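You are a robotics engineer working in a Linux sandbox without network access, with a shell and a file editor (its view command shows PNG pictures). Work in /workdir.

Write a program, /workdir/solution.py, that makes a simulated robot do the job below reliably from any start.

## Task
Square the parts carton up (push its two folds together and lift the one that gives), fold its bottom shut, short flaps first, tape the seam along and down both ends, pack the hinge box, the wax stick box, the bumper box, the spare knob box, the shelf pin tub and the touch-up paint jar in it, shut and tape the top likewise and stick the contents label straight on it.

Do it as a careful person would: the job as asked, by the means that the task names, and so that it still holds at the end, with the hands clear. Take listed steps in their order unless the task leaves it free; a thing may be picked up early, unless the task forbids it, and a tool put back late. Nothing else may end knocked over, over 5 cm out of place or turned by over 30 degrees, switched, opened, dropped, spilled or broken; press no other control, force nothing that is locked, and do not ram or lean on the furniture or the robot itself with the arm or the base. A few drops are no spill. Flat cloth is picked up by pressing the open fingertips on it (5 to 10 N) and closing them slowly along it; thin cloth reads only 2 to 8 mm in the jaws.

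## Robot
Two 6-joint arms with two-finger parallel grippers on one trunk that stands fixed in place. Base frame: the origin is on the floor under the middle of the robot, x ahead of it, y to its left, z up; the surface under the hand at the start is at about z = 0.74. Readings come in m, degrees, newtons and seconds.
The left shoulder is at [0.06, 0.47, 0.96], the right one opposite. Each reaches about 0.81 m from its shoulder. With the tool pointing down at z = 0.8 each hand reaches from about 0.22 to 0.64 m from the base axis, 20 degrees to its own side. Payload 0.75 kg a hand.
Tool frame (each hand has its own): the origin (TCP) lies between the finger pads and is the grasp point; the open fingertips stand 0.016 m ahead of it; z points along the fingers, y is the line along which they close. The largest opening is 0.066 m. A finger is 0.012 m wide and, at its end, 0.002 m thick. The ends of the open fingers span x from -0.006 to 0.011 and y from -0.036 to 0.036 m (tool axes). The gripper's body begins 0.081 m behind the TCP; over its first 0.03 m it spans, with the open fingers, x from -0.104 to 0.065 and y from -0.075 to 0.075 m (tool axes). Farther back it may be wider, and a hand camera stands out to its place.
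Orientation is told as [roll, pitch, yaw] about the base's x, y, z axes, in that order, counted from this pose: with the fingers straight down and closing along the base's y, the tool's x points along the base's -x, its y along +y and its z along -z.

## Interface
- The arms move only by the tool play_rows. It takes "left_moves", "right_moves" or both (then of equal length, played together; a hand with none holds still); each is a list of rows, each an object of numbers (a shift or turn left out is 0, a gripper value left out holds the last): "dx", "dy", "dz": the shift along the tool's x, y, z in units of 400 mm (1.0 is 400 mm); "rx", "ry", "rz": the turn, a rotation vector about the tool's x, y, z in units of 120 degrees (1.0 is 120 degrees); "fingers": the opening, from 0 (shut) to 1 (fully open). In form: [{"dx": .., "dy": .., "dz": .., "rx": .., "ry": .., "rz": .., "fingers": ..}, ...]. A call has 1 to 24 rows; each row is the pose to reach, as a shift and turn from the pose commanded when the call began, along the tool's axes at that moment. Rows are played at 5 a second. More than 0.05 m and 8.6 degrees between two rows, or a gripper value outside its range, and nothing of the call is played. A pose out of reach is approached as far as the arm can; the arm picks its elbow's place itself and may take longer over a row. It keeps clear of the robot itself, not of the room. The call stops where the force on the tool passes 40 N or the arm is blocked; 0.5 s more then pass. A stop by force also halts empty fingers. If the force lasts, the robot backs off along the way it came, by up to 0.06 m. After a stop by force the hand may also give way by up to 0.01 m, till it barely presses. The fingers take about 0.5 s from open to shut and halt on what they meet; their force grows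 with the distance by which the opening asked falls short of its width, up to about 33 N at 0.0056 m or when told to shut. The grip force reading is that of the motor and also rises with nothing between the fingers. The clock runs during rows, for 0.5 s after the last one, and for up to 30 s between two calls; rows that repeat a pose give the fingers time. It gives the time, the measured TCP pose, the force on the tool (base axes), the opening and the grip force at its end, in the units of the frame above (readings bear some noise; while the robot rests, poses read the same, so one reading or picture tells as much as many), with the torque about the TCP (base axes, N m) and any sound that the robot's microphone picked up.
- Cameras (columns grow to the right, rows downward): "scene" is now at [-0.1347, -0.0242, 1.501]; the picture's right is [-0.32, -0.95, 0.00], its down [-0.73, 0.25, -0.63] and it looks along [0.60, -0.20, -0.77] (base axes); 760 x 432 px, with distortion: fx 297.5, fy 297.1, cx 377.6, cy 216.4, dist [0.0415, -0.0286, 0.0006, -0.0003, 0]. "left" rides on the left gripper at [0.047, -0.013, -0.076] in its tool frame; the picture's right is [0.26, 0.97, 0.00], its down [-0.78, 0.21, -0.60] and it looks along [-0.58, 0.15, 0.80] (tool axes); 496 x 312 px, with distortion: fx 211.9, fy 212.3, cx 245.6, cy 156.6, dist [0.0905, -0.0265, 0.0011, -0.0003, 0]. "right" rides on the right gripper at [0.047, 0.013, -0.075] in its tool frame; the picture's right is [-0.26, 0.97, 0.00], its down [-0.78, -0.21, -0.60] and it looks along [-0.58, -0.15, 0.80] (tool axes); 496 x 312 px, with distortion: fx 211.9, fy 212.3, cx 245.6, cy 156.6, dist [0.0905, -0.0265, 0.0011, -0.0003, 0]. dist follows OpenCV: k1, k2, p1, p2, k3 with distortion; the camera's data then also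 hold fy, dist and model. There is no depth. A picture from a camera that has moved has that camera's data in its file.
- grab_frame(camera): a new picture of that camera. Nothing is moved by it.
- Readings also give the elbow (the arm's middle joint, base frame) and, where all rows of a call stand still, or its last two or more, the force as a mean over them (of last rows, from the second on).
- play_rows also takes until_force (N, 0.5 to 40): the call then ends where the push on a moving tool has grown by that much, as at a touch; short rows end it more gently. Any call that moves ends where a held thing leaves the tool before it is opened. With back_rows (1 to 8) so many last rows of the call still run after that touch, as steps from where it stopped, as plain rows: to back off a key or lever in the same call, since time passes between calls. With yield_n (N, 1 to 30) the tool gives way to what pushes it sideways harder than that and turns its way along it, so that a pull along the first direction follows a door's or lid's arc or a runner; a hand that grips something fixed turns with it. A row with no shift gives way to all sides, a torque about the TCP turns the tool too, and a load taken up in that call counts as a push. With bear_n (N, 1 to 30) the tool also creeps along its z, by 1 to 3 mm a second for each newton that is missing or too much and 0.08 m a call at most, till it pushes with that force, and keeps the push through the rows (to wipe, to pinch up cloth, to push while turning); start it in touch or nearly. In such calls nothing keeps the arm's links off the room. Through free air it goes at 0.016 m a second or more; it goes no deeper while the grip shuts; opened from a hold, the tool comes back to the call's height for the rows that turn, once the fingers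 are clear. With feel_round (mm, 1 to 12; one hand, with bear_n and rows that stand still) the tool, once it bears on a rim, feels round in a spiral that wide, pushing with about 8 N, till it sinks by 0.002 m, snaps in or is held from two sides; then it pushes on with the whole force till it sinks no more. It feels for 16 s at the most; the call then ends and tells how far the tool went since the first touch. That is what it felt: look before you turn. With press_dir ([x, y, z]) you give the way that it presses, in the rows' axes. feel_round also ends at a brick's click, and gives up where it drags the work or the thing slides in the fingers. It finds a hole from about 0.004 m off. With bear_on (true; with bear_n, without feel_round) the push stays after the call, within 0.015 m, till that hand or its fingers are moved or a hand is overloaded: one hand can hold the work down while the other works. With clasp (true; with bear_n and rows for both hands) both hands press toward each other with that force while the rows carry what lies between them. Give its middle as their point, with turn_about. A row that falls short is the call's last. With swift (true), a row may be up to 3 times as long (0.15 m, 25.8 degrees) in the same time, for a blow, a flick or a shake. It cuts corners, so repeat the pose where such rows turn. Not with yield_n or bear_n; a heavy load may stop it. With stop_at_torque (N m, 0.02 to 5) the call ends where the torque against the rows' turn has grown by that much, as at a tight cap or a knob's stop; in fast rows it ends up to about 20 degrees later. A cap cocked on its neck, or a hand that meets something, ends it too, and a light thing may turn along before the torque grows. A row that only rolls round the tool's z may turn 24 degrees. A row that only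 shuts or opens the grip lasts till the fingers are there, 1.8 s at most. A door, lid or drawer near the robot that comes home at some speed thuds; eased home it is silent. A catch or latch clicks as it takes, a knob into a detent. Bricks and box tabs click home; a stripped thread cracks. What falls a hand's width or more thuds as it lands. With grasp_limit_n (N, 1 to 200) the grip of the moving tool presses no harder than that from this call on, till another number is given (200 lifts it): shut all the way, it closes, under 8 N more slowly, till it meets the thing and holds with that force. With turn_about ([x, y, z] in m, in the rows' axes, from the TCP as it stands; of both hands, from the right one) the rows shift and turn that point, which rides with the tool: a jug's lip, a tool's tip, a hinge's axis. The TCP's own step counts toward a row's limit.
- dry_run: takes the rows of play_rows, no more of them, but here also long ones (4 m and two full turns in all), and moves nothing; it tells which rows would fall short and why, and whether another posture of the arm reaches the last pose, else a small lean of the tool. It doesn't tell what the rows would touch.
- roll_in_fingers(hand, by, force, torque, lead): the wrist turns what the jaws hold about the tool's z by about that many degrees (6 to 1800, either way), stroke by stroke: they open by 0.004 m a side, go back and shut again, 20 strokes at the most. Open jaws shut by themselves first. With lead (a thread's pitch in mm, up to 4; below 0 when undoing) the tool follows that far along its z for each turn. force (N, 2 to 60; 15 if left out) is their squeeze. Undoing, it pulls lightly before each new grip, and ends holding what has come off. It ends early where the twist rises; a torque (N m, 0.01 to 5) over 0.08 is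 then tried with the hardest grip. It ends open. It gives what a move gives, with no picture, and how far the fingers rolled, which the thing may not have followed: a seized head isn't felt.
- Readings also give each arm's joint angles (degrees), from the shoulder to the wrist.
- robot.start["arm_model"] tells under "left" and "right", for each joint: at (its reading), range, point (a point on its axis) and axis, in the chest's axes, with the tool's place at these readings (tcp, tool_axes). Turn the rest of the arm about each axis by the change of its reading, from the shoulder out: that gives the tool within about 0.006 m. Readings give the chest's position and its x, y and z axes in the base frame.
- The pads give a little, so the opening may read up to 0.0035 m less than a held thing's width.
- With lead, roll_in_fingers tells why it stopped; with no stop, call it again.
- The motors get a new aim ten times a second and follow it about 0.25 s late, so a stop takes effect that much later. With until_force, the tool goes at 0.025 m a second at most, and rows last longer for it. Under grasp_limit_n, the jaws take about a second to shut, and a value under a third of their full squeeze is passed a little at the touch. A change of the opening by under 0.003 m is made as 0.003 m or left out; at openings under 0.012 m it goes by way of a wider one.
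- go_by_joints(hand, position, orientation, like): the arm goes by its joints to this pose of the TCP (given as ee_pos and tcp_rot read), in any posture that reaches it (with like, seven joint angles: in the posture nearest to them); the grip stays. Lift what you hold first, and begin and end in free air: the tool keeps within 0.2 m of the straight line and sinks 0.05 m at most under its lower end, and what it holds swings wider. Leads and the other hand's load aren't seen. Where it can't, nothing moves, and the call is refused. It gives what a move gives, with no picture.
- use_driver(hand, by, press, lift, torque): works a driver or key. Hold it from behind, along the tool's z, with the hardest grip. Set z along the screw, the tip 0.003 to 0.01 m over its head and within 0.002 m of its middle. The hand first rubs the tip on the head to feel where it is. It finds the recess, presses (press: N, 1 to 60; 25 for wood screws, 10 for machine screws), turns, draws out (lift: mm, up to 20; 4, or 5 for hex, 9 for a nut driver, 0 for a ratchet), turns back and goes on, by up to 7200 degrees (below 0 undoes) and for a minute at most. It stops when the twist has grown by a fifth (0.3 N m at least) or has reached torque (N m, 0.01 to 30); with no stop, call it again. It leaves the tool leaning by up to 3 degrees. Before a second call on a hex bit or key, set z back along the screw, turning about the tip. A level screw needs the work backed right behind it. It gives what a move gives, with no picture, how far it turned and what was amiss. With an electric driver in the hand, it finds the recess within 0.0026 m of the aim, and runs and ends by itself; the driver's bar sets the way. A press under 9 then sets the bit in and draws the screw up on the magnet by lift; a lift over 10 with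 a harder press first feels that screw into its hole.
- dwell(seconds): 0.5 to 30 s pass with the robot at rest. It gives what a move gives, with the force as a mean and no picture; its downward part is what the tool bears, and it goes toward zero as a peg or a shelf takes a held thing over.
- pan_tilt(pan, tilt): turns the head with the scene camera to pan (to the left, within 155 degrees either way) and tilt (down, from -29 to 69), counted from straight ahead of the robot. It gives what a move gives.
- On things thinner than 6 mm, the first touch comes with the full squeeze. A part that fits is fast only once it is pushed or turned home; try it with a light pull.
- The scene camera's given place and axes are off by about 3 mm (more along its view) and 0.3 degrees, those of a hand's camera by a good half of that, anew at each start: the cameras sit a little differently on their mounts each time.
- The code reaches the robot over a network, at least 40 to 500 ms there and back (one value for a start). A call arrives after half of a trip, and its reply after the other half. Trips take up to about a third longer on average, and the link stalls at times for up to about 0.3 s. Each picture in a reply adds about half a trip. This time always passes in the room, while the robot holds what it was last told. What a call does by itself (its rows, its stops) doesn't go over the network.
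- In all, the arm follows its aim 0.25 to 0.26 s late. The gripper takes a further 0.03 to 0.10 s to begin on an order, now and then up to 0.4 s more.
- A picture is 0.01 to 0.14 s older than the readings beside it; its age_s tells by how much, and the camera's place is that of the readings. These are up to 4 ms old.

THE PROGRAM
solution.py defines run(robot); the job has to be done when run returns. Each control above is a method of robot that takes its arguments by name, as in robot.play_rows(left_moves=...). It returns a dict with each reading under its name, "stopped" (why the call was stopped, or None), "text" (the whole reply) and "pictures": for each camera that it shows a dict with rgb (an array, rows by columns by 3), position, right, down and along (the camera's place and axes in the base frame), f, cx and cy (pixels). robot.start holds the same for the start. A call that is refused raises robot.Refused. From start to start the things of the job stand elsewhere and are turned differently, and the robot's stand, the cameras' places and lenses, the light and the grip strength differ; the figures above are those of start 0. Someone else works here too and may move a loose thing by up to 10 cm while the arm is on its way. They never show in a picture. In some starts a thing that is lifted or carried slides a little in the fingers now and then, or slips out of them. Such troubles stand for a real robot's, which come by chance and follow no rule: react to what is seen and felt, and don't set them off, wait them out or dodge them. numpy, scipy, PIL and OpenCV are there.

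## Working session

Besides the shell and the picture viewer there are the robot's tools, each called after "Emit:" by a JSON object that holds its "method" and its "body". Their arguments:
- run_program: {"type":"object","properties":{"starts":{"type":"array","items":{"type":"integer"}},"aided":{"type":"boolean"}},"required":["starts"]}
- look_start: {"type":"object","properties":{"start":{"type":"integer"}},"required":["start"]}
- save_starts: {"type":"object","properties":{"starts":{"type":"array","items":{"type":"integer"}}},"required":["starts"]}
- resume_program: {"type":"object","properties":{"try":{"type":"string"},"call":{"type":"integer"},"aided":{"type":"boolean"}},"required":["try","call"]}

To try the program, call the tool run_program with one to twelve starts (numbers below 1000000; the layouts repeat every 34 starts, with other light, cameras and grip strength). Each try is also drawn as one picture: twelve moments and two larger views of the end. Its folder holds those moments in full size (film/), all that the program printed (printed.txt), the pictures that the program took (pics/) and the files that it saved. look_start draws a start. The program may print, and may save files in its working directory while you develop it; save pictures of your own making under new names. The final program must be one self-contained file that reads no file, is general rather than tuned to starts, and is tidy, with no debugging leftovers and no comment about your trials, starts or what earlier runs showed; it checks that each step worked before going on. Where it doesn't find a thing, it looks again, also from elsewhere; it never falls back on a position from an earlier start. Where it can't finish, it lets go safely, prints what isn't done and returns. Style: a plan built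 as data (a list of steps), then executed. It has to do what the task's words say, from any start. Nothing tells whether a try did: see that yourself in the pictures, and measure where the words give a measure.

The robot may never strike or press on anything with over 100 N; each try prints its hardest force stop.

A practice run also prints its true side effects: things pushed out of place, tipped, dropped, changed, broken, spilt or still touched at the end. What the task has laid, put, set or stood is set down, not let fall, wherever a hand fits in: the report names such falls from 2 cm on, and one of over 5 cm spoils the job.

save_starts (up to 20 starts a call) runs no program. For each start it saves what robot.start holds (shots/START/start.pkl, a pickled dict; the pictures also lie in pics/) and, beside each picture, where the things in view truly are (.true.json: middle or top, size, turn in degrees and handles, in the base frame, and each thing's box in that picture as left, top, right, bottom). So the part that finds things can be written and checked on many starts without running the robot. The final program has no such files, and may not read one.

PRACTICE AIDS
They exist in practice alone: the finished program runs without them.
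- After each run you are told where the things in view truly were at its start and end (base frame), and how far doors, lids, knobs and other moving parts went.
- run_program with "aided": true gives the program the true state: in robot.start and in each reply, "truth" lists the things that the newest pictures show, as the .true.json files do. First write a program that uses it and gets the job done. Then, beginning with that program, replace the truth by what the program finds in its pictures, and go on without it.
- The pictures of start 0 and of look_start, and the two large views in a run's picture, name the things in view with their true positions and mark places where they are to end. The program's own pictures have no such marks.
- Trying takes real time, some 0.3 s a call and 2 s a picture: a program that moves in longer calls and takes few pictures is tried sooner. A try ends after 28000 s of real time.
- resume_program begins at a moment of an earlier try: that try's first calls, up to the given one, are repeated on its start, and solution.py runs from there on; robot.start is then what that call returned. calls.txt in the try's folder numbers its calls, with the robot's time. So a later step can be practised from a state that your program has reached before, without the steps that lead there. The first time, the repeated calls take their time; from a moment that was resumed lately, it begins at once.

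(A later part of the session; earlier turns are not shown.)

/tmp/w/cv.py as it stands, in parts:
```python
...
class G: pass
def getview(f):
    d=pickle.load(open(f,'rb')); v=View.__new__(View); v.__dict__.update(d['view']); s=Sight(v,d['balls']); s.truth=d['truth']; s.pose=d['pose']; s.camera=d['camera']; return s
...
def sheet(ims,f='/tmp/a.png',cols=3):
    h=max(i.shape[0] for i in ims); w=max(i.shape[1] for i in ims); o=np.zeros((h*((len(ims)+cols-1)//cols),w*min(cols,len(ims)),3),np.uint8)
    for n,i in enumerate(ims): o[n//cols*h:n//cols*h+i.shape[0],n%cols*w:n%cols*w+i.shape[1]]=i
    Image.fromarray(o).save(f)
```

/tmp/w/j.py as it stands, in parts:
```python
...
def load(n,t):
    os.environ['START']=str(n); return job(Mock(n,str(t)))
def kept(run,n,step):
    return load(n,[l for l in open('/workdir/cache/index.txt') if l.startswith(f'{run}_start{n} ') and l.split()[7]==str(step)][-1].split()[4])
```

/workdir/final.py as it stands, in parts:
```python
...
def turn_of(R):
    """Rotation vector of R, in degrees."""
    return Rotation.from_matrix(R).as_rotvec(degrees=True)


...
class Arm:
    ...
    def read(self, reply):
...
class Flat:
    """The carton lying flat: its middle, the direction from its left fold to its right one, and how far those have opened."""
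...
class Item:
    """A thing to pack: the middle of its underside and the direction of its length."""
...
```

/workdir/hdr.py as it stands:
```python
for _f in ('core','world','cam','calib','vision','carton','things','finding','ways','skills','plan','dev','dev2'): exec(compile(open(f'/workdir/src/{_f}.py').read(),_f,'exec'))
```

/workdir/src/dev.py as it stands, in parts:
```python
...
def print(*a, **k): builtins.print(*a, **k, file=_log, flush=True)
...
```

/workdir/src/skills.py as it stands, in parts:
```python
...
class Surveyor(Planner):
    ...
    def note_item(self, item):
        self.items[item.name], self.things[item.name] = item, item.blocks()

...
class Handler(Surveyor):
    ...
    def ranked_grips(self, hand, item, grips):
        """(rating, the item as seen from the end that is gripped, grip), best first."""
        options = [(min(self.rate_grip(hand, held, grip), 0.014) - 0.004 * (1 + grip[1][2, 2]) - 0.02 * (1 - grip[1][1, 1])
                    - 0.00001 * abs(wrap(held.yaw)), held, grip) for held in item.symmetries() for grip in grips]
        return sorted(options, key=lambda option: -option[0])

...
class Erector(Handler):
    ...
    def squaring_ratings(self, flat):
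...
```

```bash
cd /workdir && sed -n 150,440p src/core.py; cat src/dev.py | head -90
```

```text
    if near is None:
        return q
    return min((q, other_wrist(q)), key=lambda s: np.abs(s - near).sum())


def other_wrist(q):
    """The second wrist posture that gives the same tool pose."""
    return vec(*q[:3], q[3] - np.copysign(np.pi, q[3]), -q[4], q[5] - np.copysign(np.pi, q[5]))


def densify(poses, step=0.03, turn=6.5):
    out = [poses[0]]
    for a, b in zip(poses, poses[1:]):
        n = steps_needed(a, b, step, turn)
        out += [between(a, b, (i + 1) / n) for i in range(n)]
    return out


def joints_along(hand, poses, q):
    path = []
    for p, R in poses:
        before, q = q, ik(hand, p, R, near=q)
        if np.abs(q - before).max() > 0.9 or np.any(q < JOINT_RANGE[:, 0]) or np.any(q > JOINT_RANGE[:, 1]):
            raise OutOfReach(f"the {hand} arm's joints cannot follow to {np.round(p, 3)}")
        path.append(q)
    return path


def postures_for(hand, poses):
    """The joint paths that follow all the poses, as (margin, path), best first."""
    poses, found = densify([pose[:2] for pose in poses]), []
    first = ik(hand, *poses[0])
    for q in (first, other_wrist(first)):
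        try:
            path = joints_along(hand, poses, q)
            found.append((min(map(joint_margin, path)), path))
        except OutOfReach:
            pass
    if not found:
        raise OutOfReach(f"the {hand} arm cannot follow the way from {np.round(poses[0][0], 3)}")
    return sorted(found, key=lambda f: -f[0])


def joint_margin(q):
    """Degrees left to the nearest joint limit, full stretch or straight wrist."""
    left = min((q - JOINT_RANGE[:, 0]).min(), (JOINT_RANGE[:, 1] - q).min(), q[2] - ELBOW_LEAN - 0.12, abs(q[4]) - 0.1)
    return float(np.degrees(left))


def joint_torques(hand, q, force, at):
    points, axes, _ = chain(hand, q)
    return np.cross(axes, at - points) @ force


def sag(hand, q, load):
    """How far the soft joints give under the arm's own weight and a load (newtons, place in the tool frame)."""
    points, axes, (p, R) = chain(hand, q)
    own = (joint_torques(hand, q, -5.5 * Z, points[2]) * [0, 1, 0, 0, 0, 0]
           + joint_torques(hand, q, -6.9 * Z, (points[2] + points[3]) / 2) * [0, 1, 1, 0, 0, 0]
           + joint_torques(hand, q, -8.8 * Z, points[3] + 0.08 * R[:, 2]))
    give = np.radians(own * [0, 0.2, 0.17, 0, 0, 0] + [0, -0.72, -0.58, 0, 0, 0])
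    return give + joint_torques(hand, q, -load[0] * Z, p + R @ load[1]) / JOINT_STIFFNESS


# ---------------------------------------------------------------- motion

NO_LOAD = (0.0, np.zeros(3))


def halted(reply):
    return bool(reply["stopped"]) or "now the measured one" in reply["text"]


class Arm:
    """One arm's state. Poses are true ones: the readings corrected by the calibrated joint offsets."""

    def __init__(self, hand, reply):
        self.hand = hand
        self.offset = np.zeros(6)
        self.load = NO_LOAD
        self.point = np.zeros(3)
        self.read(reply)
        self.resync()

    def read(self, reply):
        hand = self.hand
        angles = np.radians(np.delete(reply[hand + "_joint angles"], 2))
        self.angles = angles * JOINT_SIGN[hand]
        self.reading = (np.array(reply[hand + "_ee_pos"], float),
                        Rotation.from_euler("xyz", reply[hand + "_tcp_rot"], degrees=True).as_matrix() @ DOWN)
        self.opening = reply[hand + "_opening"]
        self.force = np.array(reply[hand + "_contact_force"], float)

    def resync(self):
        """Take the measured pose as the commanded one, as the robot does after a stop."""
        self.sent = self.reading
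        self.goal = self.q
        self.trim = np.zeros(6)
        self.push = np.zeros(3)

    @property
    def pose(self):
        (p0, R0), (p1, R1) = fk(self.hand, self.angles, NOMINAL), fk(self.hand, self.angles + self.offset)
        return self.reading[0] + p1 - p0, R1 @ R0.T @ self.reading[1]

    @property
    def q(self):
        rough = self.angles + self.offset
        try:
            fine = ik(self.hand, *self.pose, near=rough)
        except OutOfReach:
            return rough
        return fine if np.abs(fine - rough).max() < 0.006 else rough

    @property
    def target(self):
        return fk(self.hand, self.goal)

    def command(self, q, lead, push):
        """The pose to send so that the soft joints come to q while the tool pushes; lead overcomes their friction."""
        c = q - self.offset - sag(self.hand, q, self.load) + self.trim + lead * JOINT_FRICTION
        p, R = fk(self.hand, q)
        c += joint_torques(self.hand, q, push, p + R @ self.point) / JOINT_STIFFNESS
        c[2] = max(c[2], ELBOW_LEAN + 0.08)
        return fk(self.hand, np.clip(c, JOINT_RANGE[:, 0] + 0.01, JOINT_RANGE[:, 1] - 0.01), NOMINAL)

    def commands(self, path, start, pushes):
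        lead, out = np.zeros(6), []
        for before, q, push in zip([start] + path, path, pushes):
            lead = np.clip(lead + (q - before) / np.radians(0.12), -1, 1)
            out.append(self.command(q, lead, push))
        return out + [out[-1], self.command(path[-1], np.zeros(6), pushes[-1])]


class Rig:
    """Moves both arms and takes pictures."""

    def __init__(self, robot):
        self.robot = robot
        self.arm = {hand: Arm(hand, robot.start) for hand in HANDS}
        self.reply = robot.start
        self.held = {hand: None for hand in HANDS}
        self.camera_fix = {name: np.zeros(6) for name in ("scene",) + HANDS}

    def call(self, name, **arguments):
        reply = getattr(self.robot, name)(**arguments)
        if "left_ee_pos" in reply:
            self.reply = reply
            for arm in self.arm.values():
                arm.read(reply)
        return reply

    def pose(self, hand):
        return self.arm[hand].pose

    def target(self, hand):
        return self.arm[hand].target

    def send(self, poses, fingers, **options):
        """Play commanded poses (hand: list); False if the robot stopped or fell short."""
        rows = {hand: [] for hand in poses}
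        for k in range(len(next(iter(poses.values())))):
            last = {hand: rows[hand][-1] if k else self.arm[hand].sent for hand in poses}
            n = max(steps_needed(last[hand], poses[hand][k], 0.048, 8.3) for hand in poses)
            for hand in poses:
                rows[hand] += [between(last[hand], poses[hand][k], (i + 1) / n) for i in range(n)]
        for first in range(0, len(next(iter(rows.values()))), 24):
            moves = {}
            for hand in rows:
                p0, R0 = self.arm[hand].sent
                moves[hand + "_moves"] = [
                    dict(zip(("dx", "dy", "dz", "rx", "ry", "rz"),
                             np.r_[R0.T @ (p - p0) / 0.4, turn_of(R0.T @ R) / 120].tolist()),
                         **({} if fingers.get(hand) is None else {"fingers": float(fingers[hand])}))
                    for p, R in rows[hand][first:first + 24]]
            reply = self.call("play_rows", **moves, **options)
            for hand in rows:
                if halted(reply):
                    self.arm[hand].resync()
                else:
                    self.arm[hand].sent = rows[hand][first:first + 24][-1]
            if halted(reply):
                self.check_grips()
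                return False
            short = [hand for hand in rows if hand + " hand out of reach" in reply["text"]]
            for hand in short:
                self.arm[hand].resync()
                self.by_joints(hand, self.arm[hand].goal)
            if short:
                return False
        return True

    def follow(self, paths, fingers=None, start=None, pushes=None, **options):
        """Follow joint paths (hand: list of joint vectors) of equal length."""
        poses = {}
        for hand, path in paths.items():
            arm = self.arm[hand]
            push = pushes[hand] if pushes else [np.zeros(3)] * len(path)
            poses[hand] = arm.commands(path, (start or {}).get(hand, arm.goal), push)
            arm.goal, arm.push = path[-1], push[-1]
        return self.send(poses, fingers or {}, **options)

    def trace(self, ways, step=0.03, turn=6.5, fingers=None, **options):
        """Move straight through waypoints, both hands in step. A waypoint is a pose, with or without a force to exert."""
        dense, pushes = {hand: [] for hand in ways}, {hand: [] for hand in ways}
        last = {hand: (*self.target(hand), self.arm[hand].push) for hand in ways}
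        for k in range(len(next(iter(ways.values())))):
            new = {hand: (*ways[hand][k], np.zeros(3))[:3] for hand in ways}
            n = max(max(steps_needed(last[hand], new[hand], step, turn), int(np.linalg.norm(new[hand][2] - last[hand][2]) / 5))
                    for hand in ways)
            for hand in ways:
                dense[hand] += [between(last[hand], new[hand], (i + 1) / n) for i in range(n)]
                pushes[hand] += list(np.linspace(last[hand][2], new[hand][2], n + 1)[1:])
            last = new
        paths = {hand: joints_along(hand, dense[hand], self.arm[hand].goal) for hand in ways}
        return self.follow(paths, fingers, pushes=pushes, **options)

    def go(self, hand, p=None, R=None, fingers=None, **options):
        now = self.target(hand)
        pose = (now[0] if p is None else np.asarray(p, float), now[1] if R is None else R)
        return self.trace({hand: [pose]}, fingers={hand: fingers}, **options)

    def shift(self, hand, by, **options):
        return self.go(hand, self.target(hand)[0] + by, **options)

    def swing_path(self, hand, q, least=1):
        q0 = self.arm[hand].goal
        n = max(least, int(np.degrees(np.abs(q - q0).max()) / 9) + 1)
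        while True:
            path = [q0 + (q - q0) * k / n for k in range(n + 1)]
            poses = [fk(hand, s) for s in path]
            if all(steps_needed(a, b, 0.036, 7.0) == 1 for a, b in zip(poses, poses[1:])):
                return path[1:]
            n += 1 + n // 8

    def swing(self, poses, fingers=None, **options):
        """Move by the joints to poses (hand: pose)."""
        goals = {hand: ik(hand, *pose) for hand, pose in poses.items()}
        n = max(len(self.swing_path(hand, q)) for hand, q in goals.items())
        paths = {hand: self.swing_path(hand, q, n) for hand, q in goals.items()}
        n = max(map(len, paths.values()))
        return self.follow({hand: path + path[-1:] * (n - len(path)) for hand, path in paths.items()}, fingers, **options)

    def by_joints(self, hand, q):
        """Go straight by the joints, also through a straight wrist; None if the robot refuses."""
        arm = self.arm[hand]
        p, R = arm.command(q, np.zeros(6), np.zeros(3))
        like = np.insert(np.degrees(q - arm.offset) * JOINT_SIGN[hand], 2, 0.0)
        try:
            reply = self.call("go_by_joints", hand=hand, position=p.tolist(), like=like.tolist(),
                              orientation=Rotation.from_matrix(R @ DOWN.T).as_euler("xyz", degrees=True).tolist())
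        except self.robot.Refused:
            return None
        arm.sent, arm.goal = (p, R), q
        if halted(reply):
            arm.resync()
            self.check_grips()
        return not halted(reply)

    def check_grips(self):
        for hand in HANDS:
            if self.held[hand] is not None and f"({hand} hand): the held thing left" in self.reply["text"]:
                self.let_go(hand)
                raise Slipped(f"something slipped out of the {hand} hand")

    def let_go(self, hand):
        self.held[hand], self.arm[hand].load, self.arm[hand].point = None, NO_LOAD, np.zeros(3)

    def settle(self, hand, within=0.002, tries=3):
        """In free air: work off what is left between the target and the measured pose."""
        arm = self.arm[hand]
        for attempt in range(tries):
            (p, R), (p1, R1) = arm.pose, arm.target
            if np.linalg.norm(p1 - p) < within and np.linalg.norm(turn_of(R1 @ R.T)) < 0.7:
                break
            q = arm.q
            arm.trim = np.clip(arm.trim + (0.8 if attempt else 0.6) * (arm.goal - q), -0.05, 0.05)
            if not self.follow({hand: [arm.goal]}, start={hand: q}):
                break

    def grip(self, hand, opening, rows=4, **options):
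        """Set the fingers (0 shut, 1 open) and return their opening in metres."""
        self.send({hand: [self.arm[hand].sent] * rows}, {hand: min(opening, 1.0)}, **options)
        return self.arm[hand].opening

    def picture(self, camera):
        view = View(self.call("grab_frame", camera=camera)["pictures"][camera])
        if camera in HANDS:
            view.carry(self.arm[camera].reading, self.pose(camera))
        view.p, view.R = view.adjusted(self.camera_fix[camera])
        return view
import builtins, pickle, os, json, glob, time, warnings
warnings.simplefilter('ignore')
np.set_printoptions(precision=4, suppress=True, linewidth=170)
_log = open('log.txt', 'w')
def print(*a, **k): builtins.print(*a, **k, file=_log, flush=True)
TRUTH = {}
_call = Rig.call
def _dev_call(self, name, **kw):
    self.n = getattr(self, 'n', 0) + 1
    try: r = _call(self, name, **kw)
    except self.robot.Refused as e:
        print('   >> REFUSED', self.n, name, str(e)[:200], np.round(kw.get('like', [])), np.degrees(self.arm[kw.get('hand', 'left')].angles).round()); raise
    self.fresh = {t['name'].replace('parts carton ', ''): t for t in r.get('truth', []) or []}
    TRUTH.update(self.fresh)
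    if 'left_ee_pos' in r:
        odd = [l for l in r["text"].split("\n") if not l.startswith(("time_s", "left_", "right_", "chest", "head", "left joints", "right joints", "truth", "stops so far"))]
        if odd: print("   >>", self.n, [o[:150] for o in odd])
    return r
Rig.call = _dev_call
def carton(g, tag=''):
    T = g.fresh; s = f'#{g.n} {tag} '
    if 'parts carton' in T: t = T['parts carton']; s += f"C{t['centre']} y{t['yaw']:.0f} t{t['tilt']} "
    for n, t in sorted(T.items(), key=lambda a: a[0].split()[1:]):
        if 'now' in t and (abs(t['now']) > 2.5 or 'wall' in n) and not (n == 'back wall' and 'left wall' in T): s += ''.join(w[0] for w in n.split()[:2]) + f"={t['now']:.0f} "
    print(s)
def show(g, h, tag=''):
    a = g.arm[h]
    print(f"#{g.n} {tag} {h[0]} p{a.pose[0].round(3)} e{((a.pose[0] - a.target[0]) * 1000).round(0)} dq{np.degrees(a.q - a.goal).round(1)} F{a.force.round(0)} o{a.opening}")
def start_id(robot):
    return int(os.getcwd().split('start')[-1].split('_')[0]) if 'start' in os.getcwd() else int(os.environ.get('START', 0))
def flat_frame():
    """A = middle of left fold on the table, u = along walls to the right fold, a = toward the top flaps"""
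    f = TRUTH['front bottom flap']; u = -unit(f['axis']); a = unit(np.cross(Z, u))
    m = np.array(f['pivot']) + 0.051 * a; m[2] = TABLE
    return m - 0.12 * u, u, a
def watch(g, n=8, dt=0.5):
    for k in range(n): g.call('dwell', seconds=dt); carton(g, f"t={g.reply['time_s']:.1f}")
def keepview(g, cam, name):
    v = g.look(cam); pickle.dump(v.__dict__, open(f'view_{name}.pkl', 'wb')); return v
def box_truth(g, say=True):
    """centre, u (left->right wall), a (bottom->top), m (front->back wall) from whatever is in view"""
    T = g.fresh; th = np.radians(next((T[n]['now'] if n != 'back wall' else 180 - T[n]['now'] for n in ('left wall', 'right wall', 'back wall') if n in T), 90))
    e = 0.1725 * vec(np.cos(th), 0, np.sin(th)); P, Q = [], []
    mid = {'front': -e / 2, 'back': e / 2, 'left': vec(-0.1225, 0, 0), 'right': vec(0.1225, 0, 0)}
    for n, t in T.items():
        w = n.split()
        if n == 'parts carton': P.append(mid['front']); Q.append(t['centre'])
        elif w[-1] == 'wall': P.append(mid[w[0]]); Q.append(t['centre'])
        elif w[-1] == 'flap': P.append(mid[w[0]] + vec(0, (0.051 if w[0] in ('front', 'back') else 0.047) * (1 if w[1] == 'top' else -1), 0)); Q.append(t['pivot'])
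    if len(P) < 3 and say: return
    P, Q = np.array(P), np.array(Q); r, res = Rotation.align_vectors(Q - Q.mean(0), P - P.mean(0)); R = r.as_matrix()
    c = Q.mean(0) - R @ P.mean(0)
    if say: print(f'   box c{c.round(3)} u{R[:,0].round(2)} a{R[:,1].round(2)} th{np.degrees(th):.0f} n{len(P)} res{res*1000:.1f}')
    return c, R[:, 0], R[:, 1], R[:, 2], np.degrees(th)
_follow = Rig.follow
def _dev_follow(self, paths, *a, **k):
    n = len(next(iter(paths.values()))); gap = 1
    for i in range(n):
        B = [self.balls(h, paths[h][i] if h in paths else None) for h in HANDS]; gap = min(gap, gap_between(*B))
        B = [self.balls(h, paths[h][i] if h in paths else None, as_read=True) for h in HANDS]
        gap = min(gap, gap_between(*B) + .008, *[gap_to(b, stacked(ROBOT_BLOCKS[:1])) + .004 for b in B])
    m = min(joint_margin(q) for p in paths.values() for q in p)
    if gap < 0.012 or m < 4:
        s = f'   !! call {self.n + 1} gap {gap * 1000:.0f} margin {m:.0f}'; print(s)
        if self.reply['time_s'] < 0: builtins.print(s)
    return _follow(self, paths, *a, **k)
Rig.follow = _dev_follow
def true_grip(g, grip):
    """tool pose in the gun frame, from truth"""
    t = g.fresh.get('red tape gun')
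    if not t: return grip
    p, T = g.pose(R); G = T @ grip[1].T; d = G.T @ (np.array(t['centre']) - t['handles'][0])
    G = G @ rot(Y, -np.degrees(np.arctan2(d[2], d[0])))
    o = (np.array(t['handles'][0]) + t['centre'] - G @ vec(.0934, .017, 0)) / 2
    new = G.T @ (p - o), G.T @ T; new[0][1] = 0
    print('   true  ', new[0].round(4), turn_of(new[1] @ GUN_GRIP[1].T).round(1)); return new
def gun_true(g, K, grip):
    """roller (along, across, up) in the carton frame and lean, from truth"""
    t = g.fresh.get('red tape gun')
    if not t: return 'no truth'
    p, T = g.pose(R); G = T @ grip[1].T; d = unit(np.array(t['centre']) - t['handles'][0]); d0 = G @ unit(vec(.0934, .017, 0))
    G = Rotation.align_vectors([d], [d0])[0].as_matrix() @ G
    r = np.array(t['centre']) + G @ (ROLLER - [.0934, .017, 0]) - K.at(0, 0)
    return f"r({r @ K.along * 1000:.0f},{r @ K.across * 1000:.0f},{r[2] * 1000:.0f}) lean {np.degrees(np.arctan2(G[:, 0] @ K.along, -G[2, 0])):.0f} e{((p - g.target(R)[0]) @ np.column_stack([K.along, K.across, Z]) * 1000).round(0)} F{(g.arm[R].force @ np.column_stack([K.along, K.across, Z])).round(0)} o{g.arm[R].opening}"
def top_picture(g, K, name='top.png'):
    v = g.look('scene'); xs = np.arange(-.16, .16, .0005); cs = np.arange(-.1, .1, .0005)
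    P = K.at(0, 0) + xs[None, :, None] * K.along + cs[::-1, None, None] * K.across + .002 * Z
    im = v.sample(v.rgb, v.project(P)).copy(); cv2.imwrite(name, im[..., ::-1])
```

```bash
cd /workdir && cat /tmp/w/j.py; cat src/dev2.py | sed -n 1,96p | cut -c1-220; grep -v '^   true\|^#' runs/087_start9/log.txt | cut -c1-200 | sed -n 1,70p
```

```text
"""offline job from a kept state: exec, then g=load(start,time)"""
import os,sys
src=open('/workdir/mock.py').read().split("os.makedirs('/tmp/mock'")[0]; exec(src)
os.makedirs('/tmp/mock',exist_ok=True);os.chdir('/tmp/mock')
exec(open('/workdir/hdr.py').read()); import builtins; dprint=print; print=builtins.print
def load(n,t):
    os.environ['START']=str(n); return job(Mock(n,str(t)))
def kept(run,n,step):
    return load(n,[l for l in open('/workdir/cache/index.txt') if l.startswith(f'{run}_start{n} ') and l.split()[7]==str(step)][-1].split()[4])
_picture = Rig.picture
def _dev_picture(self, camera):
    v = _picture(self, camera)
    if self.reply['time_s'] >= 0:
        os.makedirs('views', exist_ok=True)
        B = [arm_balls(h, a.q, a.opening) for h, a in self.arm.items()]
        pickle.dump(dict(view=v.__dict__, balls=[np.concatenate(p) for p in zip(*B)], truth=dict(self.fresh), pose={h: a.pose for h, a in self.arm.items()}, camera=camera), open(f'views/{self.n:04d}{camera[0]}.pkl', 'wb'
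    return v
Rig.picture = _dev_picture
def check(g, name, thing, *scores):
    T = g.fresh; e = ''
    if isinstance(thing, Item) and name in T: t = T[name]; e = f"{((thing.foot - t['centre'])[:2] * 1000).round()} {0 if thing.round else wrap(thing.yaw - t['yaw'], 180):.0f}" + (f" TILT {t['tilt']}" if t['tilt'] > 5 els
    elif name == 'label' and 'contents label' in T: t = T['contents label']; e = f"{((thing.middle - t['centre'])[:2] * 1000).round()} {thing.yaw - t['yaw'] - 90:.0f}"
    elif name == 'tape gun' and 'red tape gun' in T: t = T['red tape gun']; e = f"{((thing.handle - t['handles'][0])[:2] * 1000).round()} {thing.yaw - t['yaw']:.0f}"
    elif name == 'flat carton':
        e = f'at {thing.middle[:2].round(3)} {thing.yaw:.1f}'
        if 'left wall' in T: e += f" err {((thing.at(-.12) - T['left wall']['centre'])[:2] * 1000).round()}"
    elif name == 'carton':
        e = f'at {thing.centre[:2].round(3)} {thing.yaw:.1f} sh {thing.shear:.0f} fl {np.round(thing.flaps)}'
        try:
            c, u, a, m, th = box_truth(g, False); sh = (90 - th) * np.sign(np.cross(thing.up, u) @ m)
            e += f" err {((thing.centre - c) * 1000).round()} {thing.yaw - azimuth(u):.1f} sh {thing.shear - sh:.1f} true" + ''.join(f" {T[n]['now']:.0f}" for n in sorted(T, key=lambda n: (n.split()[0] in ('front', 'back
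        except Exception: pass
    print(f'#{g.n} see {name} {e}', np.round(scores, 2))
SKIP = ('robot', 'arm', 'reply', 'rng', 'fresh', 'placed_for')
def keep(g, tag=''):
    if g.reply['time_s'] < 0: return
    st = dict(job={k: v for k, v in g.__dict__.items() if k not in SKIP}, arms={h: {k: v for k, v in a.__dict__.items() if k in ('sent', 'goal', 'trim', 'load', 'push', 'point', 'offset')} for h, a in g.arm.items()},
              reply={k: v for k, v in g.reply.items() if k != 'pictures'}, truth=dict(TRUTH), placed_for=getattr(g.placed_for, '__name__', None))
    dump(st, f"/workdir/cache/k{start_id(None)}_{g.reply['time_s']:.1f}.pkl"); print('KEEP', tag, 'time', g.reply['time_s'], 'n', g.n)
    open('/workdir/cache/index.txt', 'a').write(f"{os.path.basename(os.getcwd())} start {start_id(None)} time {g.reply['time_s']:.1f} n {g.n} {tag}\n")
class _P(pickle.Pickler):
    def reducer_override(s, o):
        if type(o).__name__ in ('Item', 'Feeder', 'Gun', 'Flat', 'Carton', 'Clutter', 'Tube') and not isinstance(o, type): return dict, ({'__class': type(o).__name__, **o.__dict__},)
        return NotImplemented
def dump(o, f): _P(open(f, 'wb')).dump(o)
def revive(o):
    if isinstance(o, dict):
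        d = {k: revive(v) for k, v in o.items()}
        if '__class' in d: c = globals()[d.pop('__class')]; x = c.__new__(c); x.__dict__.update(d); return x
        return d
    return type(o)(revive(v) for v in o) if type(o) in (list, tuple) else o
def job(robot):
    g = Job(robot); g.n = 0; g.fresh = {t['name'].replace('parts carton ', ''): t for t in robot.start.get('truth', [])}; TRUTH.update(g.fresh)
    t = getattr(robot, '__dict__', {}).get('kept_time', robot.start['time_s'])
    if t > 0:
        fs = sorted((round(abs(float(f.split('_')[-1][:-4]) - t) * 2), -os.path.getmtime(f), f) for f in glob.glob(f"/workdir/cache/k{start_id(None)}_*.pkl"))
        assert fs and fs[0][0] <= 1, ('no kept state', t)
        st = revive(pickle.load(open(fs[0][2], 'rb'))); g.__dict__.update(st['job']); TRUTH.update({**st['truth'], **g.fresh}); MOUNT.update(g.fit['mount'])
        for h, a in g.arm.items(): a.__dict__.update(st['arms'][h])
        g.placed_for = getattr(g, st.get('placed_for') or 'x', None)
    if hasattr(g, 'clutter') and not hasattr(g.clutter, 'bare_to'): g.clutter.bare_to = g.mark[1] + .517
    if robot.start['time_s'] < 0:
        globals().update(find_flat=lambda *a: (g.flat, 1), fit_flat=lambda f, v: (f, 1), fit_carton=lambda c, *a, **k: (c, 1), find_gun=lambda *a: (g.gun, 1), fit_gun=lambda f, v: (f, 1),
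                         find_label=lambda *a: (g.feeder if len(a) < 4 else Feeder(a[1], a[4], a[3]), 1), fit_hanging_label=lambda *a: (0, 1), share_inside=lambda *a: 1, fit_label=lambda f, v: (f, 1), find_item=lambda n,
        _grip = Rig.grip; Sealer.lag = lambda *a: 0
        def fake(self, hand, opening, rows=4, **o):
            _grip(self, hand, opening, rows); w = opening * .066 if opening else (min([(np.linalg.norm(i.foot - self.pose(hand)[0]), i.size[1]) for i in self.items.values()] + [(.07, .022 if hand == R else .001)])[1]); s
        Rig.grip = fake
    return g
def hush(g):
    g.call('pan_tilt', pan=150, tilt=-29); g.call('grab_frame', camera='scene'); g.head = None
def step(g, f, *a, tries=3):
    for k in range(tries):
        try: print(f'== {f.__name__} {a} t={g.reply["time_s"]:.0f}'); return f(*a)
        except Trouble as e:
            print('TROUBLE', repr(e))
            if k == tries - 1: raise
            g.rest(); g.note_items(g.scene(10), [n for n in g.items if n not in g.packed])
def label_true(g, K):
    t = g.fresh.get('contents label')
    if not t: print(g.n, 'label unseen'); return
    c = np.array(t['centre']) - K.at(0, 0)
    print(f"#{g.n} label u{c@K.along*1000:.0f} a{c@K.across*1000:.0f} z{c[2]*1000:.0f} yaw{wrap(t['yaw']+90-K.yaw):.0f} tilt{t['tilt']}", ((np.array(t['foot_top_z']) - K.at(0, 0)[2]) * 1000).round())
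def in_carton(g, name):
    t = g.fresh.get(name); K = g.carton
    if not t: print('   unseen', name); return
    c = np.array(t['centre']) - K.at(0, 0); b = BERTHS[name]
    print(f"   IN {name} du{(c@K.along-b.last)*1000:.0f} da{(c@K.across-b.across)*1000:.0f} yaw{wrap(t['yaw']-K.yaw,180):.0f} tilt{t['tilt']}", ((np.array(t['foot_top_z']) - TABLE) * 1000).round())
def true_item_grip(g, item, grip):
    t = g.fresh.get(item.name)
    if not t: return
    p, T = g.pose(L); G = T @ grip[1].T
    print('   true   ', ((G.T @ (p - t['centre']) + item.size[2] / 2 * Z - grip[0]) * 1000).round(), 'tilt', t['tilt'], 'planned', np.degrees(np.arccos(G[2, 2])).round())
def devrun(robot, last=99, first=None):
    g = job(robot); t0 = time.time()
    try:
        for number, s in list(enumerate(PLAN))[getattr(g, 'done', 0) if first is None else first:last]:
            print(f'== {number} {s.what} t={g.reply["time_s"]:.0f} real {time.time() - t0:.0f}')
            if not g.carry_out(s): print('FAILED', number); builtins.print('FAILED', s.what); break
            g.done = number + 1; keep(g, f'{number} {s.what}')
        g.attempt(Job.rest)
        if g.carton is not None: g.scene(); top_picture(g, g.carton)
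    finally: hush(g)
    return g
Flat.angle = 2.0
== 0 calibrate the arms and cameras t=0 real 0
{'left': np.int64(7), 'right': np.int64(7), 'scene': np.int64(3)} [ 0.4796 -0.2471]
KEEP 0 calibrate the arms and cameras time 102.4 n 58
== 1 find the things t=102 real 91
KEEP 1 find the things time 130.5 n 73
== 2 set the items aside t=130 real 181
  grip left 0.0133 -70 [0. 0. 0.] [0.46 0.32 0.74] 0
  width 0.0435
KEEP 2 set the items aside time 163.2 n 92
== 3 set the items aside t=163 real 228
  grip left 0.0134 64 [0. 0. 0.] [0.34 0.41 0.74] 0
  width 0.0308
KEEP 3 set the items aside time 194.2 n 109
== 4 set the items aside t=194 real 253
  grip left 0.0134 -56 [0. 0. 0.] [0.34 0.6  0.74] 0
  width 0.0382
KEEP 4 set the items aside time 224.8 n 126
== 5 set the items aside t=225 real 294
  grip left 0.0139 0 [  0. -15.   0.] [0.37  0.315 0.74 ] 0
  width 0.0384
KEEP 5 set the items aside time 256.5 n 144
== 6 set the items aside t=256 real 333
  grip left 0.0139 0 [  0. -15.   0.] [0.43  0.405 0.74 ] 0
  width 0.0384
KEEP 6 set the items aside time 287.8 n 162
== 7 set the items aside t=288 real 366
  grip left 0.0136 -31 [  0. -15.   0.] [0.4  0.5  0.74] 0
  width 0.0451
KEEP 7 set the items aside time 325.2 n 184
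== 8 square the carton up t=325 real 397
  best -0.0029 279
  goal [ 0.354 -0.275  0.74 ] -84
Trouble: the left arm cannot follow the way from [ 0.328 -0.046  0.792]
  best -0.0029 279
  goal [ 0.354 -0.275  0.74 ] -84
Trouble: the left arm cannot follow the way from [ 0.328 -0.046  0.792]
  best -0.0029 279
  goal [ 0.354 -0.275  0.74 ] -84
Trouble: the left arm cannot follow the way from [ 0.328 -0.046  0.792]
  best -0.0029 279
  goal [ 0.354 -0.275  0.74 ] -84
Trouble: the left arm cannot follow the way from [ 0.328 -0.046  0.792]
  best -0.0029 279
  goal [ 0.354 -0.275  0.74 ] -84
Trouble: the left arm cannot follow the way from [ 0.327 -0.046  0.792]
FAILED 8
```

```bash
cd /workdir && cat > /tmp/w/t40.py <<'E'
exec(open('/tmp/w/j.py').read())
g=kept('087',9,7)
print(g.mark, g.feeder.middle, g.feeder.yaw, g.flat.middle, g.flat.yaw, np.degrees(g.arm[L].offset).round(1), np.degrees(g.arm[R].offset).round(1))
for n,b in g.things.items(): print(n, b[0][0].round(3))
for at in [(.354,-.275,-84),(.354,-.29,-84),(.354,-.305,-90),(.39,-.305,-90),(.37,-.305,-84),(.37,-.32,-84),(.37,-.335,-84),(.37,-.305,-78),(.354,-.305,-78)]:
    f=Flat(at[:2],at[2]); print(at, np.round(list(g.squaring_ratings(f)),4))
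E
python3 /tmp/w/t40.py; grep -n '^#' runs/087_start9/log.txt | tail -22 | cut -c1-150; ls runs/087_start9/ runs/087_start9/film
```

```text
[ 0.4796 -0.2471  0.74  ] [0.6389 0.085  0.815 ] -11.114972463146636 [ 0.5048 -0.2696  0.74  ] -63.84662281741955 [ 0.3 -0.1 -0.3 -0.7 -0.3  0.2] [-0.3 -0.2  0.   1.   1.   0.9]
robot [-0.12  0.    0.72]
bench [0.8  0.   0.69]
back of the bench [ 0.76  -0.247  0.87 ]
feeder [0.664 0.08  0.778]
label [0.639 0.085 0.815]
gun [ 0.395 -0.595  0.769]
carton [ 0.505 -0.27   0.747]
hinge box [0.46 0.32 0.76]
wax stick box [0.34  0.41  0.751]
bumper box [0.34 0.6  0.75]
shelf pin tub [0.37  0.315 0.757]
touch-up paint jar [0.43  0.405 0.761]
spare knob box [0.4  0.5  0.76]
(0.354, -0.275, -84) [ 0.0123  0.0117  0.0006 -0.0029  0.0127]
(0.354, -0.29, -84) [ 0.0123  0.0117  0.0002 -0.0049  0.0127]
(0.354, -0.305, -90) [ 0.0001  0.0335  0.0123 -0.0076  0.0082]
(0.39, -0.305, -90) [-0.0001  0.0695  0.0188 -0.0076  0.0081]
(0.37, -0.305, -84) [ 0.0094  0.0277  0.0033 -0.0076  0.0087]
(0.37, -0.32, -84) [-0.0048  0.0277  0.0042 -0.015   0.0048]
(0.37, -0.335, -84) [-0.012   0.0277  0.0059 -0.0148  0.0047]
(0.37, -0.305, -78) [ 0.0094  0.0006 -0.0067 -0.0076  0.0107]
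(0.354, -0.305, -78) [-0.0066 -0.0121 -0.0064 -0.0076  0.0108]
112:#239 see spare knob box [ 1. -2.] -78 [0.62 0.75]
113:#239 see shelf pin tub [ 6. -1.] 0 [0.72 0.86]
114:#239 see touch-up paint jar [-2. -3.] 0 [0.77 0.94]
117:#242 see flat carton at [ 0.357 -0.274] -81.0 [0.48 0.93]
118:#243 see flat carton at [ 0.357 -0.275] -81.0 [0.48 0.93]
119:#245 see flat carton at [ 0.357 -0.274] -81.0 err [ 0. -3.] [0.46 0.93]
120:#248 see flat carton at [ 0.356 -0.275] -81.1 err [-1. -2.] [0.46 0.91]
121:#249 see flat carton at [ 0.356 -0.275] -81.2 err [-1. -2.] [0.46 0.93]
123:#253 see hinge box [ 3. -0.] 4 [0.89 0.9 ]
124:#253 see wax stick box [ 2. -0.] -1 [0.75 0.81]
125:#253 see bumper box [2. 0.] 1 [0.53 0.72]
126:#253 see spare knob box [-0. -1.] -81 [0.58 0.75]
127:#253 see shelf pin tub [ 5. -1.] 0 [0.72 0.86]
128:#253 see touch-up paint jar [-2. -3.] 0 [0.77 0.94]
131:#256 see flat carton at [ 0.356 -0.275] -81.1 [0.48 0.92]
132:#257 see flat carton at [ 0.356 -0.275] -81.0 [0.47 0.94]
134:#260 see hinge box [ 3. -0.] 4 [0.89 0.9 ]
135:#260 see wax stick box [ 2. -0.] -1 [0.77 0.82]
136:#260 see bumper box [2. 0.] 1 [0.53 0.73]
137:#260 see spare knob box [-0. -2.] -79 [0.46 0.75]
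138:#260 see shelf pin tub [ 6. -1.] 0 [0.76 0.86]
139:#260 see touch-up paint jar [-3. -3.] 0 [0.82 0.94]
runs/087_start9/:
calls.txt
film
film.png
log.txt
pics
printed.txt
solution.py
views

runs/087_start9/film:
00_0s.png
01_69s.png
02_131s.png
03_225s.png
04_345s.png
05_376s.png
06_397s.png
07_439s.png
08_479s.png
09_498s.png
10_517s.png
11_525s.png
```

View /workdir/runs/087_start9/film/11_525s.png

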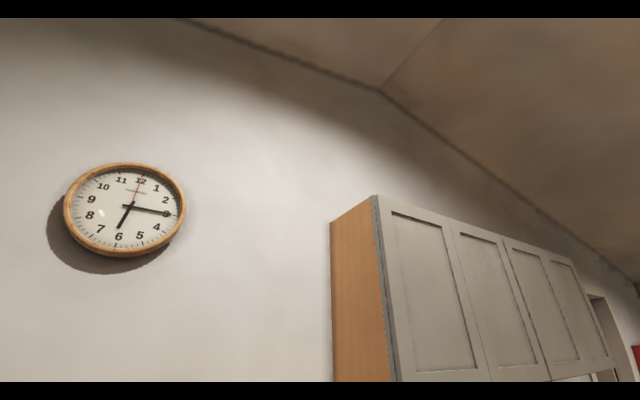

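```bash
cd /workdir && cat > /tmp/w/t41.py <<'E'
import json,glob,numpy as np
for n in range(34):
    fs=glob.glob(f'/workdir/shots/{n}/pics/*scene*.true.json')
    if not fs: continue
    T=json.load(open(fs[0]))
    T=T if isinstance(T,list) else T.get('things',T)
    d={t['name']:t for t in T}
    g=d.get('red tape gun'); c=d.get('parts carton'); l=d.get('contents label')
    print(n, g and (g['handles'][0][:2], g['yaw']), c and (c['centre'][:2], c['yaw']), l and (l['centre'][:2], l['yaw']))
E
python3 /tmp/w/t41.py
```

```text
0 None None ([0.59, 0.005], -90.0)
1 None ([0.466, -0.309], -62.0) ([0.592, 0.083], -89.0)
2 None ([0.39, -0.347], -68.0) ([0.551, 0.021], -109.0)
3 None ([0.449, -0.255], -81.0) ([0.576, 0.072], -94.0)
4 None ([0.47, -0.31], -90.0) ([0.59, -0.045], -90.0)
5 None ([0.435, -0.283], -98.0) ([0.52, -0.04], -107.0)
6 None None ([0.505, 0.017], -95.0)
7 None None ([0.601, 0.053], -88.0)
8 None ([0.47, -0.273], -86.0) ([0.594, 0.014], -86.0)
9 None ([0.467, -0.19], -64.0) ([0.641, 0.088], -102.0)
10 None None ([0.628, 0.045], -108.0)
11 None ([0.463, -0.179], -68.0) ([0.644, 0.086], -108.0)
12 None ([0.463, -0.262], -91.0) ([0.593, 0.068], -91.0)
13 None ([0.47, -0.26], -90.0) ([0.59, 0.005], -90.0)
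14 None ([0.436, -0.301], -95.0) ([0.588, 0.047], -94.0)
15 None None ([0.59, 0.105], -90.0)
16 None ([0.457, -0.281], -77.0) ([0.563, 0.01], -89.0)
17 None None ([0.597, 0.027], -79.0)
18 None None ([0.568, -0.141], -99.0)
19 None ([0.409, -0.161], -89.0) ([0.599, 0.057], -80.0)
```

```bash
cd /workdir && cat > /tmp/w/t40.py <<'E'
exec(open('/tmp/w/j.py').read())
g=kept('087',9,7)
print(g.gun.handle,g.gun.yaw)
for yaw in (-96,-90,-84):
  for x in (.354,.37,.39,.41):
    print(yaw,x,end=': ')
    for y in (-.29,-.275,-.26,-.245,-.23):
        r=np.array(list(g.squaring_ratings(Flat((x,y),yaw)))); print(f'{r.min()*1000:5.0f}({r.argmin()})',end=' ')
    print()
for n in range(20):
    try:
        h=kept('087',n,7) if n in (1,3,4,5,7,8,9,11,12,14,15,17) else None
        if h: print(n,h.mark[:2].round(3),h.gun.handle[:2].round(3),round(h.gun.yaw), h.feeder.middle[:2].round(3))
    except Exception as e: print(n,e)
E
python3 /tmp/w/t40.py
```

```text
[ 0.3848 -0.5952  0.769 ] 0.3219434188766651
-96 0.354:    -6(3)    -3(3)    -2(3)    10(3)    12(0) 
-96 0.37:    -6(3)    -3(3)    -2(3)     9(3)    13(4) 
-96 0.39:    -6(3)    -3(3)    -2(3)     9(3)    13(4) 
-96 0.41:    -6(3)    -3(3)    -3(3)     9(3)    12(1) 
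-90 0.354:    -6(3)    -3(3)    -2(3)    10(3)    13(2) 
-90 0.37:    -7(3)    -3(3)    -2(3)    10(3)    13(4) 
-90 0.39:    -7(3)    -3(3)    -2(3)    10(3)    13(4) 
-90 0.41:    -7(3)    -3(3)    -2(3)    10(3)    12(3) 
-84 0.354:    -5(3)    -3(3)     1(2)     2(2)     4(2) 
-84 0.37:    -5(3)    -3(3)     1(3)     3(2)     5(2) 
-84 0.39:    -5(3)    -3(3)     1(3)     3(3)     3(3) 
-84 0.41:   -12(3)   -12(3)   -12(3)   -12(3)   -13(3) 
1 [ 0.479 -0.343] [ 0.384 -0.718] 6 [0.589 0.084]
3 [ 0.478 -0.295] [ 0.509 -0.673] 8 [0.574 0.071]
4 [ 0.48  -0.395] [ 0.406 -0.763] 9 [ 0.591 -0.044]
5 [ 0.479 -0.346] [ 0.487 -0.67 ] 0 [ 0.519 -0.041]
7 [ 0.478 -0.245] [ 0.425 -0.59 ] 1 [0.598 0.054]
8 [ 0.481 -0.345] [ 0.408 -0.694] 24 [0.594 0.013]
9 [ 0.48  -0.247] [ 0.385 -0.595] 0 [0.639 0.085]
11 [ 0.478 -0.246] [ 0.417 -0.552] -3 [0.642 0.085]
12 [ 0.478 -0.345] [ 0.384 -0.669] 16 [0.592 0.069]
14 [ 0.48  -0.344] [ 0.483 -0.727] 12 [0.586 0.048]
15 [ 0.482 -0.246] [ 0.408 -0.615] 9 [0.589 0.103]
17 list index out of range
```

```bash
cd /workdir && cut -c1-170 runs/087_start17/log.txt | sed -n 1,400p | grep -v 'see \(hinge\|wax\|bumper\|spare\|touch\)' | tail -50; cat /tmp/w/cv.py; ls runs/087_start17/views | tail -20
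```

```text
#70 see tape gun [2. 2.] -1 [0.8 1. ]
#73 see flat carton at [ 0.474 -0.363] -112.3 [0.39 0.99]
KEEP 1 find the things time 133.0 n 73
== 2 set the items aside t=133 real 182
  grip left 0.0133 70 [0. 0. 0.] [0.34  0.315 0.74 ] 0
#79 pick l p[0.401 0.099 0.76 ] e[-2.  1.  1.] dq[-0.1 -0.5  0.8  0.  -0.3 -0.4] F[ 1. -1. -1.] o0.06
  width 0.0382
#90 see shelf pin tub [3. 1.] 0 [0.62 0.94]
KEEP 2 set the items aside time 164.2 n 90
== 3 set the items aside t=164 real 222
  grip left 0.0139 7 [0. 0. 0.] [0.34 0.5  0.74] 0
#95 pick l p[0.486 0.123 0.765] e[-1. -0. -0.] dq[-0.1  0.  -0.   0.   0.1 -0.3] F[-11.   8.  -1.] o0.0619
  width 0.0411
#105 see shelf pin tub [3. 0.] 0 [0.62 0.93]
KEEP 3 set the items aside time 192.1 n 105
== 4 set the items aside t=192 real 248
  grip left 0.0131 87 [0. 0. 0.] [0.4   0.405 0.74 ] 0
#111 pick l p[ 0.329 -0.017  0.765] e[-1.  1. -0.] dq[-0.1 -0.2  0.5  0.2 -0.3 -0.2] F[ 2. -4.  0.] o0.066
  width 0.0433
#121 see shelf pin tub [2. 1.] 0 [0.61 0.93]
KEEP 4 set the items aside time 223.4 n 121
== 5 set the items aside t=223 real 291
  grip right 0.0132 76 [0. 0. 0.] [0.36 0.02 0.74] 0
#134 pick r p[ 0.446 -0.046  0.761] e[ 0. -1.  1.] dq[ 0.  -0.2  0.1 -0.3  0.   0.1] F[-1. -1. -0.] o0.052
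  width 0.0309
  grip left 0.014 0 [0. 0. 0.] [0.445 0.315 0.74 ] 0
#151 pick l p[0.36  0.023 0.758] e[-1.  0. -2.] dq[-0.   0.   0.4 -0.  -0.4 -0.1] F[  7. -10.  -2.] o0.052
  width 0.0309
#160 see shelf pin tub [3. 2.] 0 [0.73 0.98]
KEEP 5 set the items aside time 301.6 n 160
== 6 set the items aside t=302 real 363
  grip left 0.0086 0 [  0. -40.   0.] [0.34  0.685 0.74 ] 0
#167 pick l p[0.512 0.005 0.766] e[ 1. -1. -1.] dq[-0.   0.4 -0.7 -0.1  0.1  0.3] F[-7. 11.  1.] o0.0609
  width 0.0385
#183 see shelf pin tub [3. 2.] 0 [0.68 0.96]
KEEP 6 set the items aside time 341.8 n 183
== 7 set the items aside t=342 real 404
  grip right 0.0133 20 [  0. -28.   0.] [0.36 0.02 0.74] 0
#196 see shelf pin tub [-1.  1.] 0 [0.52 0.08]
Trouble: the right hand finds no grip on the shelf pin tub
#199 see shelf pin tub [4. 1.] 0 [0.82 0.93]
Trouble: the right hand finds no grip on the shelf pin tub
#206 see shelf pin tub [4. 2.] 0 [0.83 0.94]
Trouble: the right hand finds no grip on the shelf pin tub
#213 see shelf pin tub [4. 2.] 0 [0.82 0.94]
Trouble: the right hand finds no grip on the shelf pin tub
#220 see shelf pin tub [4. 2.] 0 [0.82 0.92]
Trouble: the right hand finds no grip on the shelf pin tub
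#227 see shelf pin tub [4. 2.] 0 [0.84 0.95]
FAILED 7
exec(open('/tmp/w/j.py').read())
from PIL import Image
def draw(im,v,P,edges,c=(255,0,255),k=1):
    for a,b in edges:
        px=v.project(np.linspace(P[a],P[b],8))
        if (px>-500).all(): cv2.polylines(im,[(((px+.5)*k-.5)*16).astype(np.int32)],False,c,1,cv2.LINE_AA,4)
class G: pass
def getview(f):
    d=pickle.load(open(f,'rb')); v=View.__new__(View); v.__dict__.update(d['view']); s=Sight(v,d['balls']); s.truth=d['truth']; s.pose=d['pose']; s.camera=d['camera']; return s
def truecarton(v):
    g=G(); g.fresh=T=v.truth; c,u,a,m,th=box_truth(g,False)
    stance=LYING if abs(a[2])<.5 else ON_FLAPS if c[2]>.84 else UPRIGHT; end='top' if stance==UPRIGHT else 'bottom'
    fl=[np.mean([T[n]['now'] for n in (f'{s} {end} flap' for s in ss) if n in T] or [84]) for ss in (('left','right'),('front','back'))]
    K=Carton(c,azimuth(u),stance,fl); return Carton(c,azimuth(u),stance,fl,(90-th)*np.sign(np.cross(K.up,u)@m))
def crop(v,P,k=4,pad=15):
    px=v.project(P); lo=np.maximum(px.min(0)-pad,0).astype(int); hi=(px.max(0)+pad).astype(int)
    return cv2.resize(v.rgb,None,fx=k,fy=k,interpolation=cv2.INTER_CUBIC),(slice(lo[1]*k,hi[1]*k),slice(lo[0]*k,hi[0]*k))
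def dots(im,v,K,k,c):
    w,at,n=edge_points(v,K.points(),K.edges(),K.blocks())
    for p in at: cv2.circle(im,tuple((((p+.5)*k-.5)*16).astype(int).tolist()),16,c,-1,cv2.LINE_AA,4)
def sheet(ims,f='/tmp/a.png',cols=3):
    h=max(i.shape[0] for i in ims); w=max(i.shape[1] for i in ims); o=np.zeros((h*((len(ims)+cols-1)//cols),w*min(cols,len(ims)),3),np.uint8)
    for n,i in enumerate(ims): o[n//cols*h:n//cols*h+i.shape[0],n%cols*w:n%cols*w+i.shape[1]]=i
    Image.fromarray(o).save(f)
0148l.pkl
0160s.pkl
0165l.pkl
0183s.pkl
0189s.pkl
0192s.pkl
0196r.pkl
0199s.pkl
0202s.pkl
0205s.pkl
0206s.pkl
0209s.pkl
0212s.pkl
0213s.pkl
0216s.pkl
0219s.pkl
0220s.pkl
0223s.pkl
0226s.pkl
0227s.pkl
```

```bash
cd /workdir && cat > /tmp/w/t42.py <<'E'
exec(open('/tmp/w/cv.py').read())
a=getview('/workdir/runs/087_start17/views/0183s.pkl'); b=getview('/workdir/runs/087_start17/views/0227s.pkl'); c=getview('/workdir/runs/087_start17/views/0196r.pkl')
print(a.truth['shelf pin tub'],b.truth['shelf pin tub'])
sheet([a.rgb,b.rgb,c.rgb],cols=2)
g=kept('087',17,6)
print(g.mark,g.feeder.middle,g.feeder.yaw,g.flat.middle,g.flat.yaw)
it=Item(TUB,(.666,-.096,TABLE),0); g.note_item(it)
for h in HANDS:
    print(h,np.linalg.norm((it.foot-MOUNT[h][0])[:2]))
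    for gr in (square_grips,slanting_grips):
        o=g.ranked_grips(h,it,gr(it))[:3]; print([(round(r,4),i.yaw,turn_of(G[1]@DOWN).round()) for r,i,G in o])
E
python3 /tmp/w/t42.py
```

```text
{'name': 'shelf pin tub', 'centre': [0.591, -0.104, 0.757], 'size': [0.041, 0.041, 0.034], 'yaw': -70.0, 'tilt': 0, 'foot_top_z': [0.74, 0.774]} {'name': 'shelf pin tub', 'centre': [0.666, -0.096, 0.757], 'size': [0.041, 0.041, 0.034], 'yaw': -68.0, 'tilt': 0, 'foot_top_z': [0.74, 0.774]}
[ 0.4796 -0.3434  0.74  ] [0.5967 0.0285 0.815 ] 11.180705171964618 [ 0.4744 -0.3631  0.74  ] -112.30329941434904
left 0.8317584205414845
[(np.float64(-1.0), 0.0, array([0., 0., 0.])), (np.float64(-1.0001), 0.0, array([  0., -15.,   0.])), (np.float64(-1.0001), 0.0, array([ 0., 15.,  0.]))]
[(np.float64(-1.0002), 0.0, array([  0., -20.,   0.])), (np.float64(-1.0004), 20.0, array([  0., -20.,   0.])), (np.float64(-1.0004), -20.0, array([  0., -20.,   0.]))]
right 0.7127391872733523
[(np.float64(-0.0193), 20.0, array([  0., -50.,   0.])), (np.float64(-0.0251), 40.0, array([  0., -50.,   0.])), (np.float64(-0.0297), 40.0, array([  0., -40.,   0.]))]
[(np.float64(-0.0161), 0.0, array([ 13., -48.,  -6.])), (np.float64(-0.0165), 20.0, array([  7., -49., -20.])), (np.float64(-0.0174), -20.0, array([ 19., -46.,   8.]))]
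```

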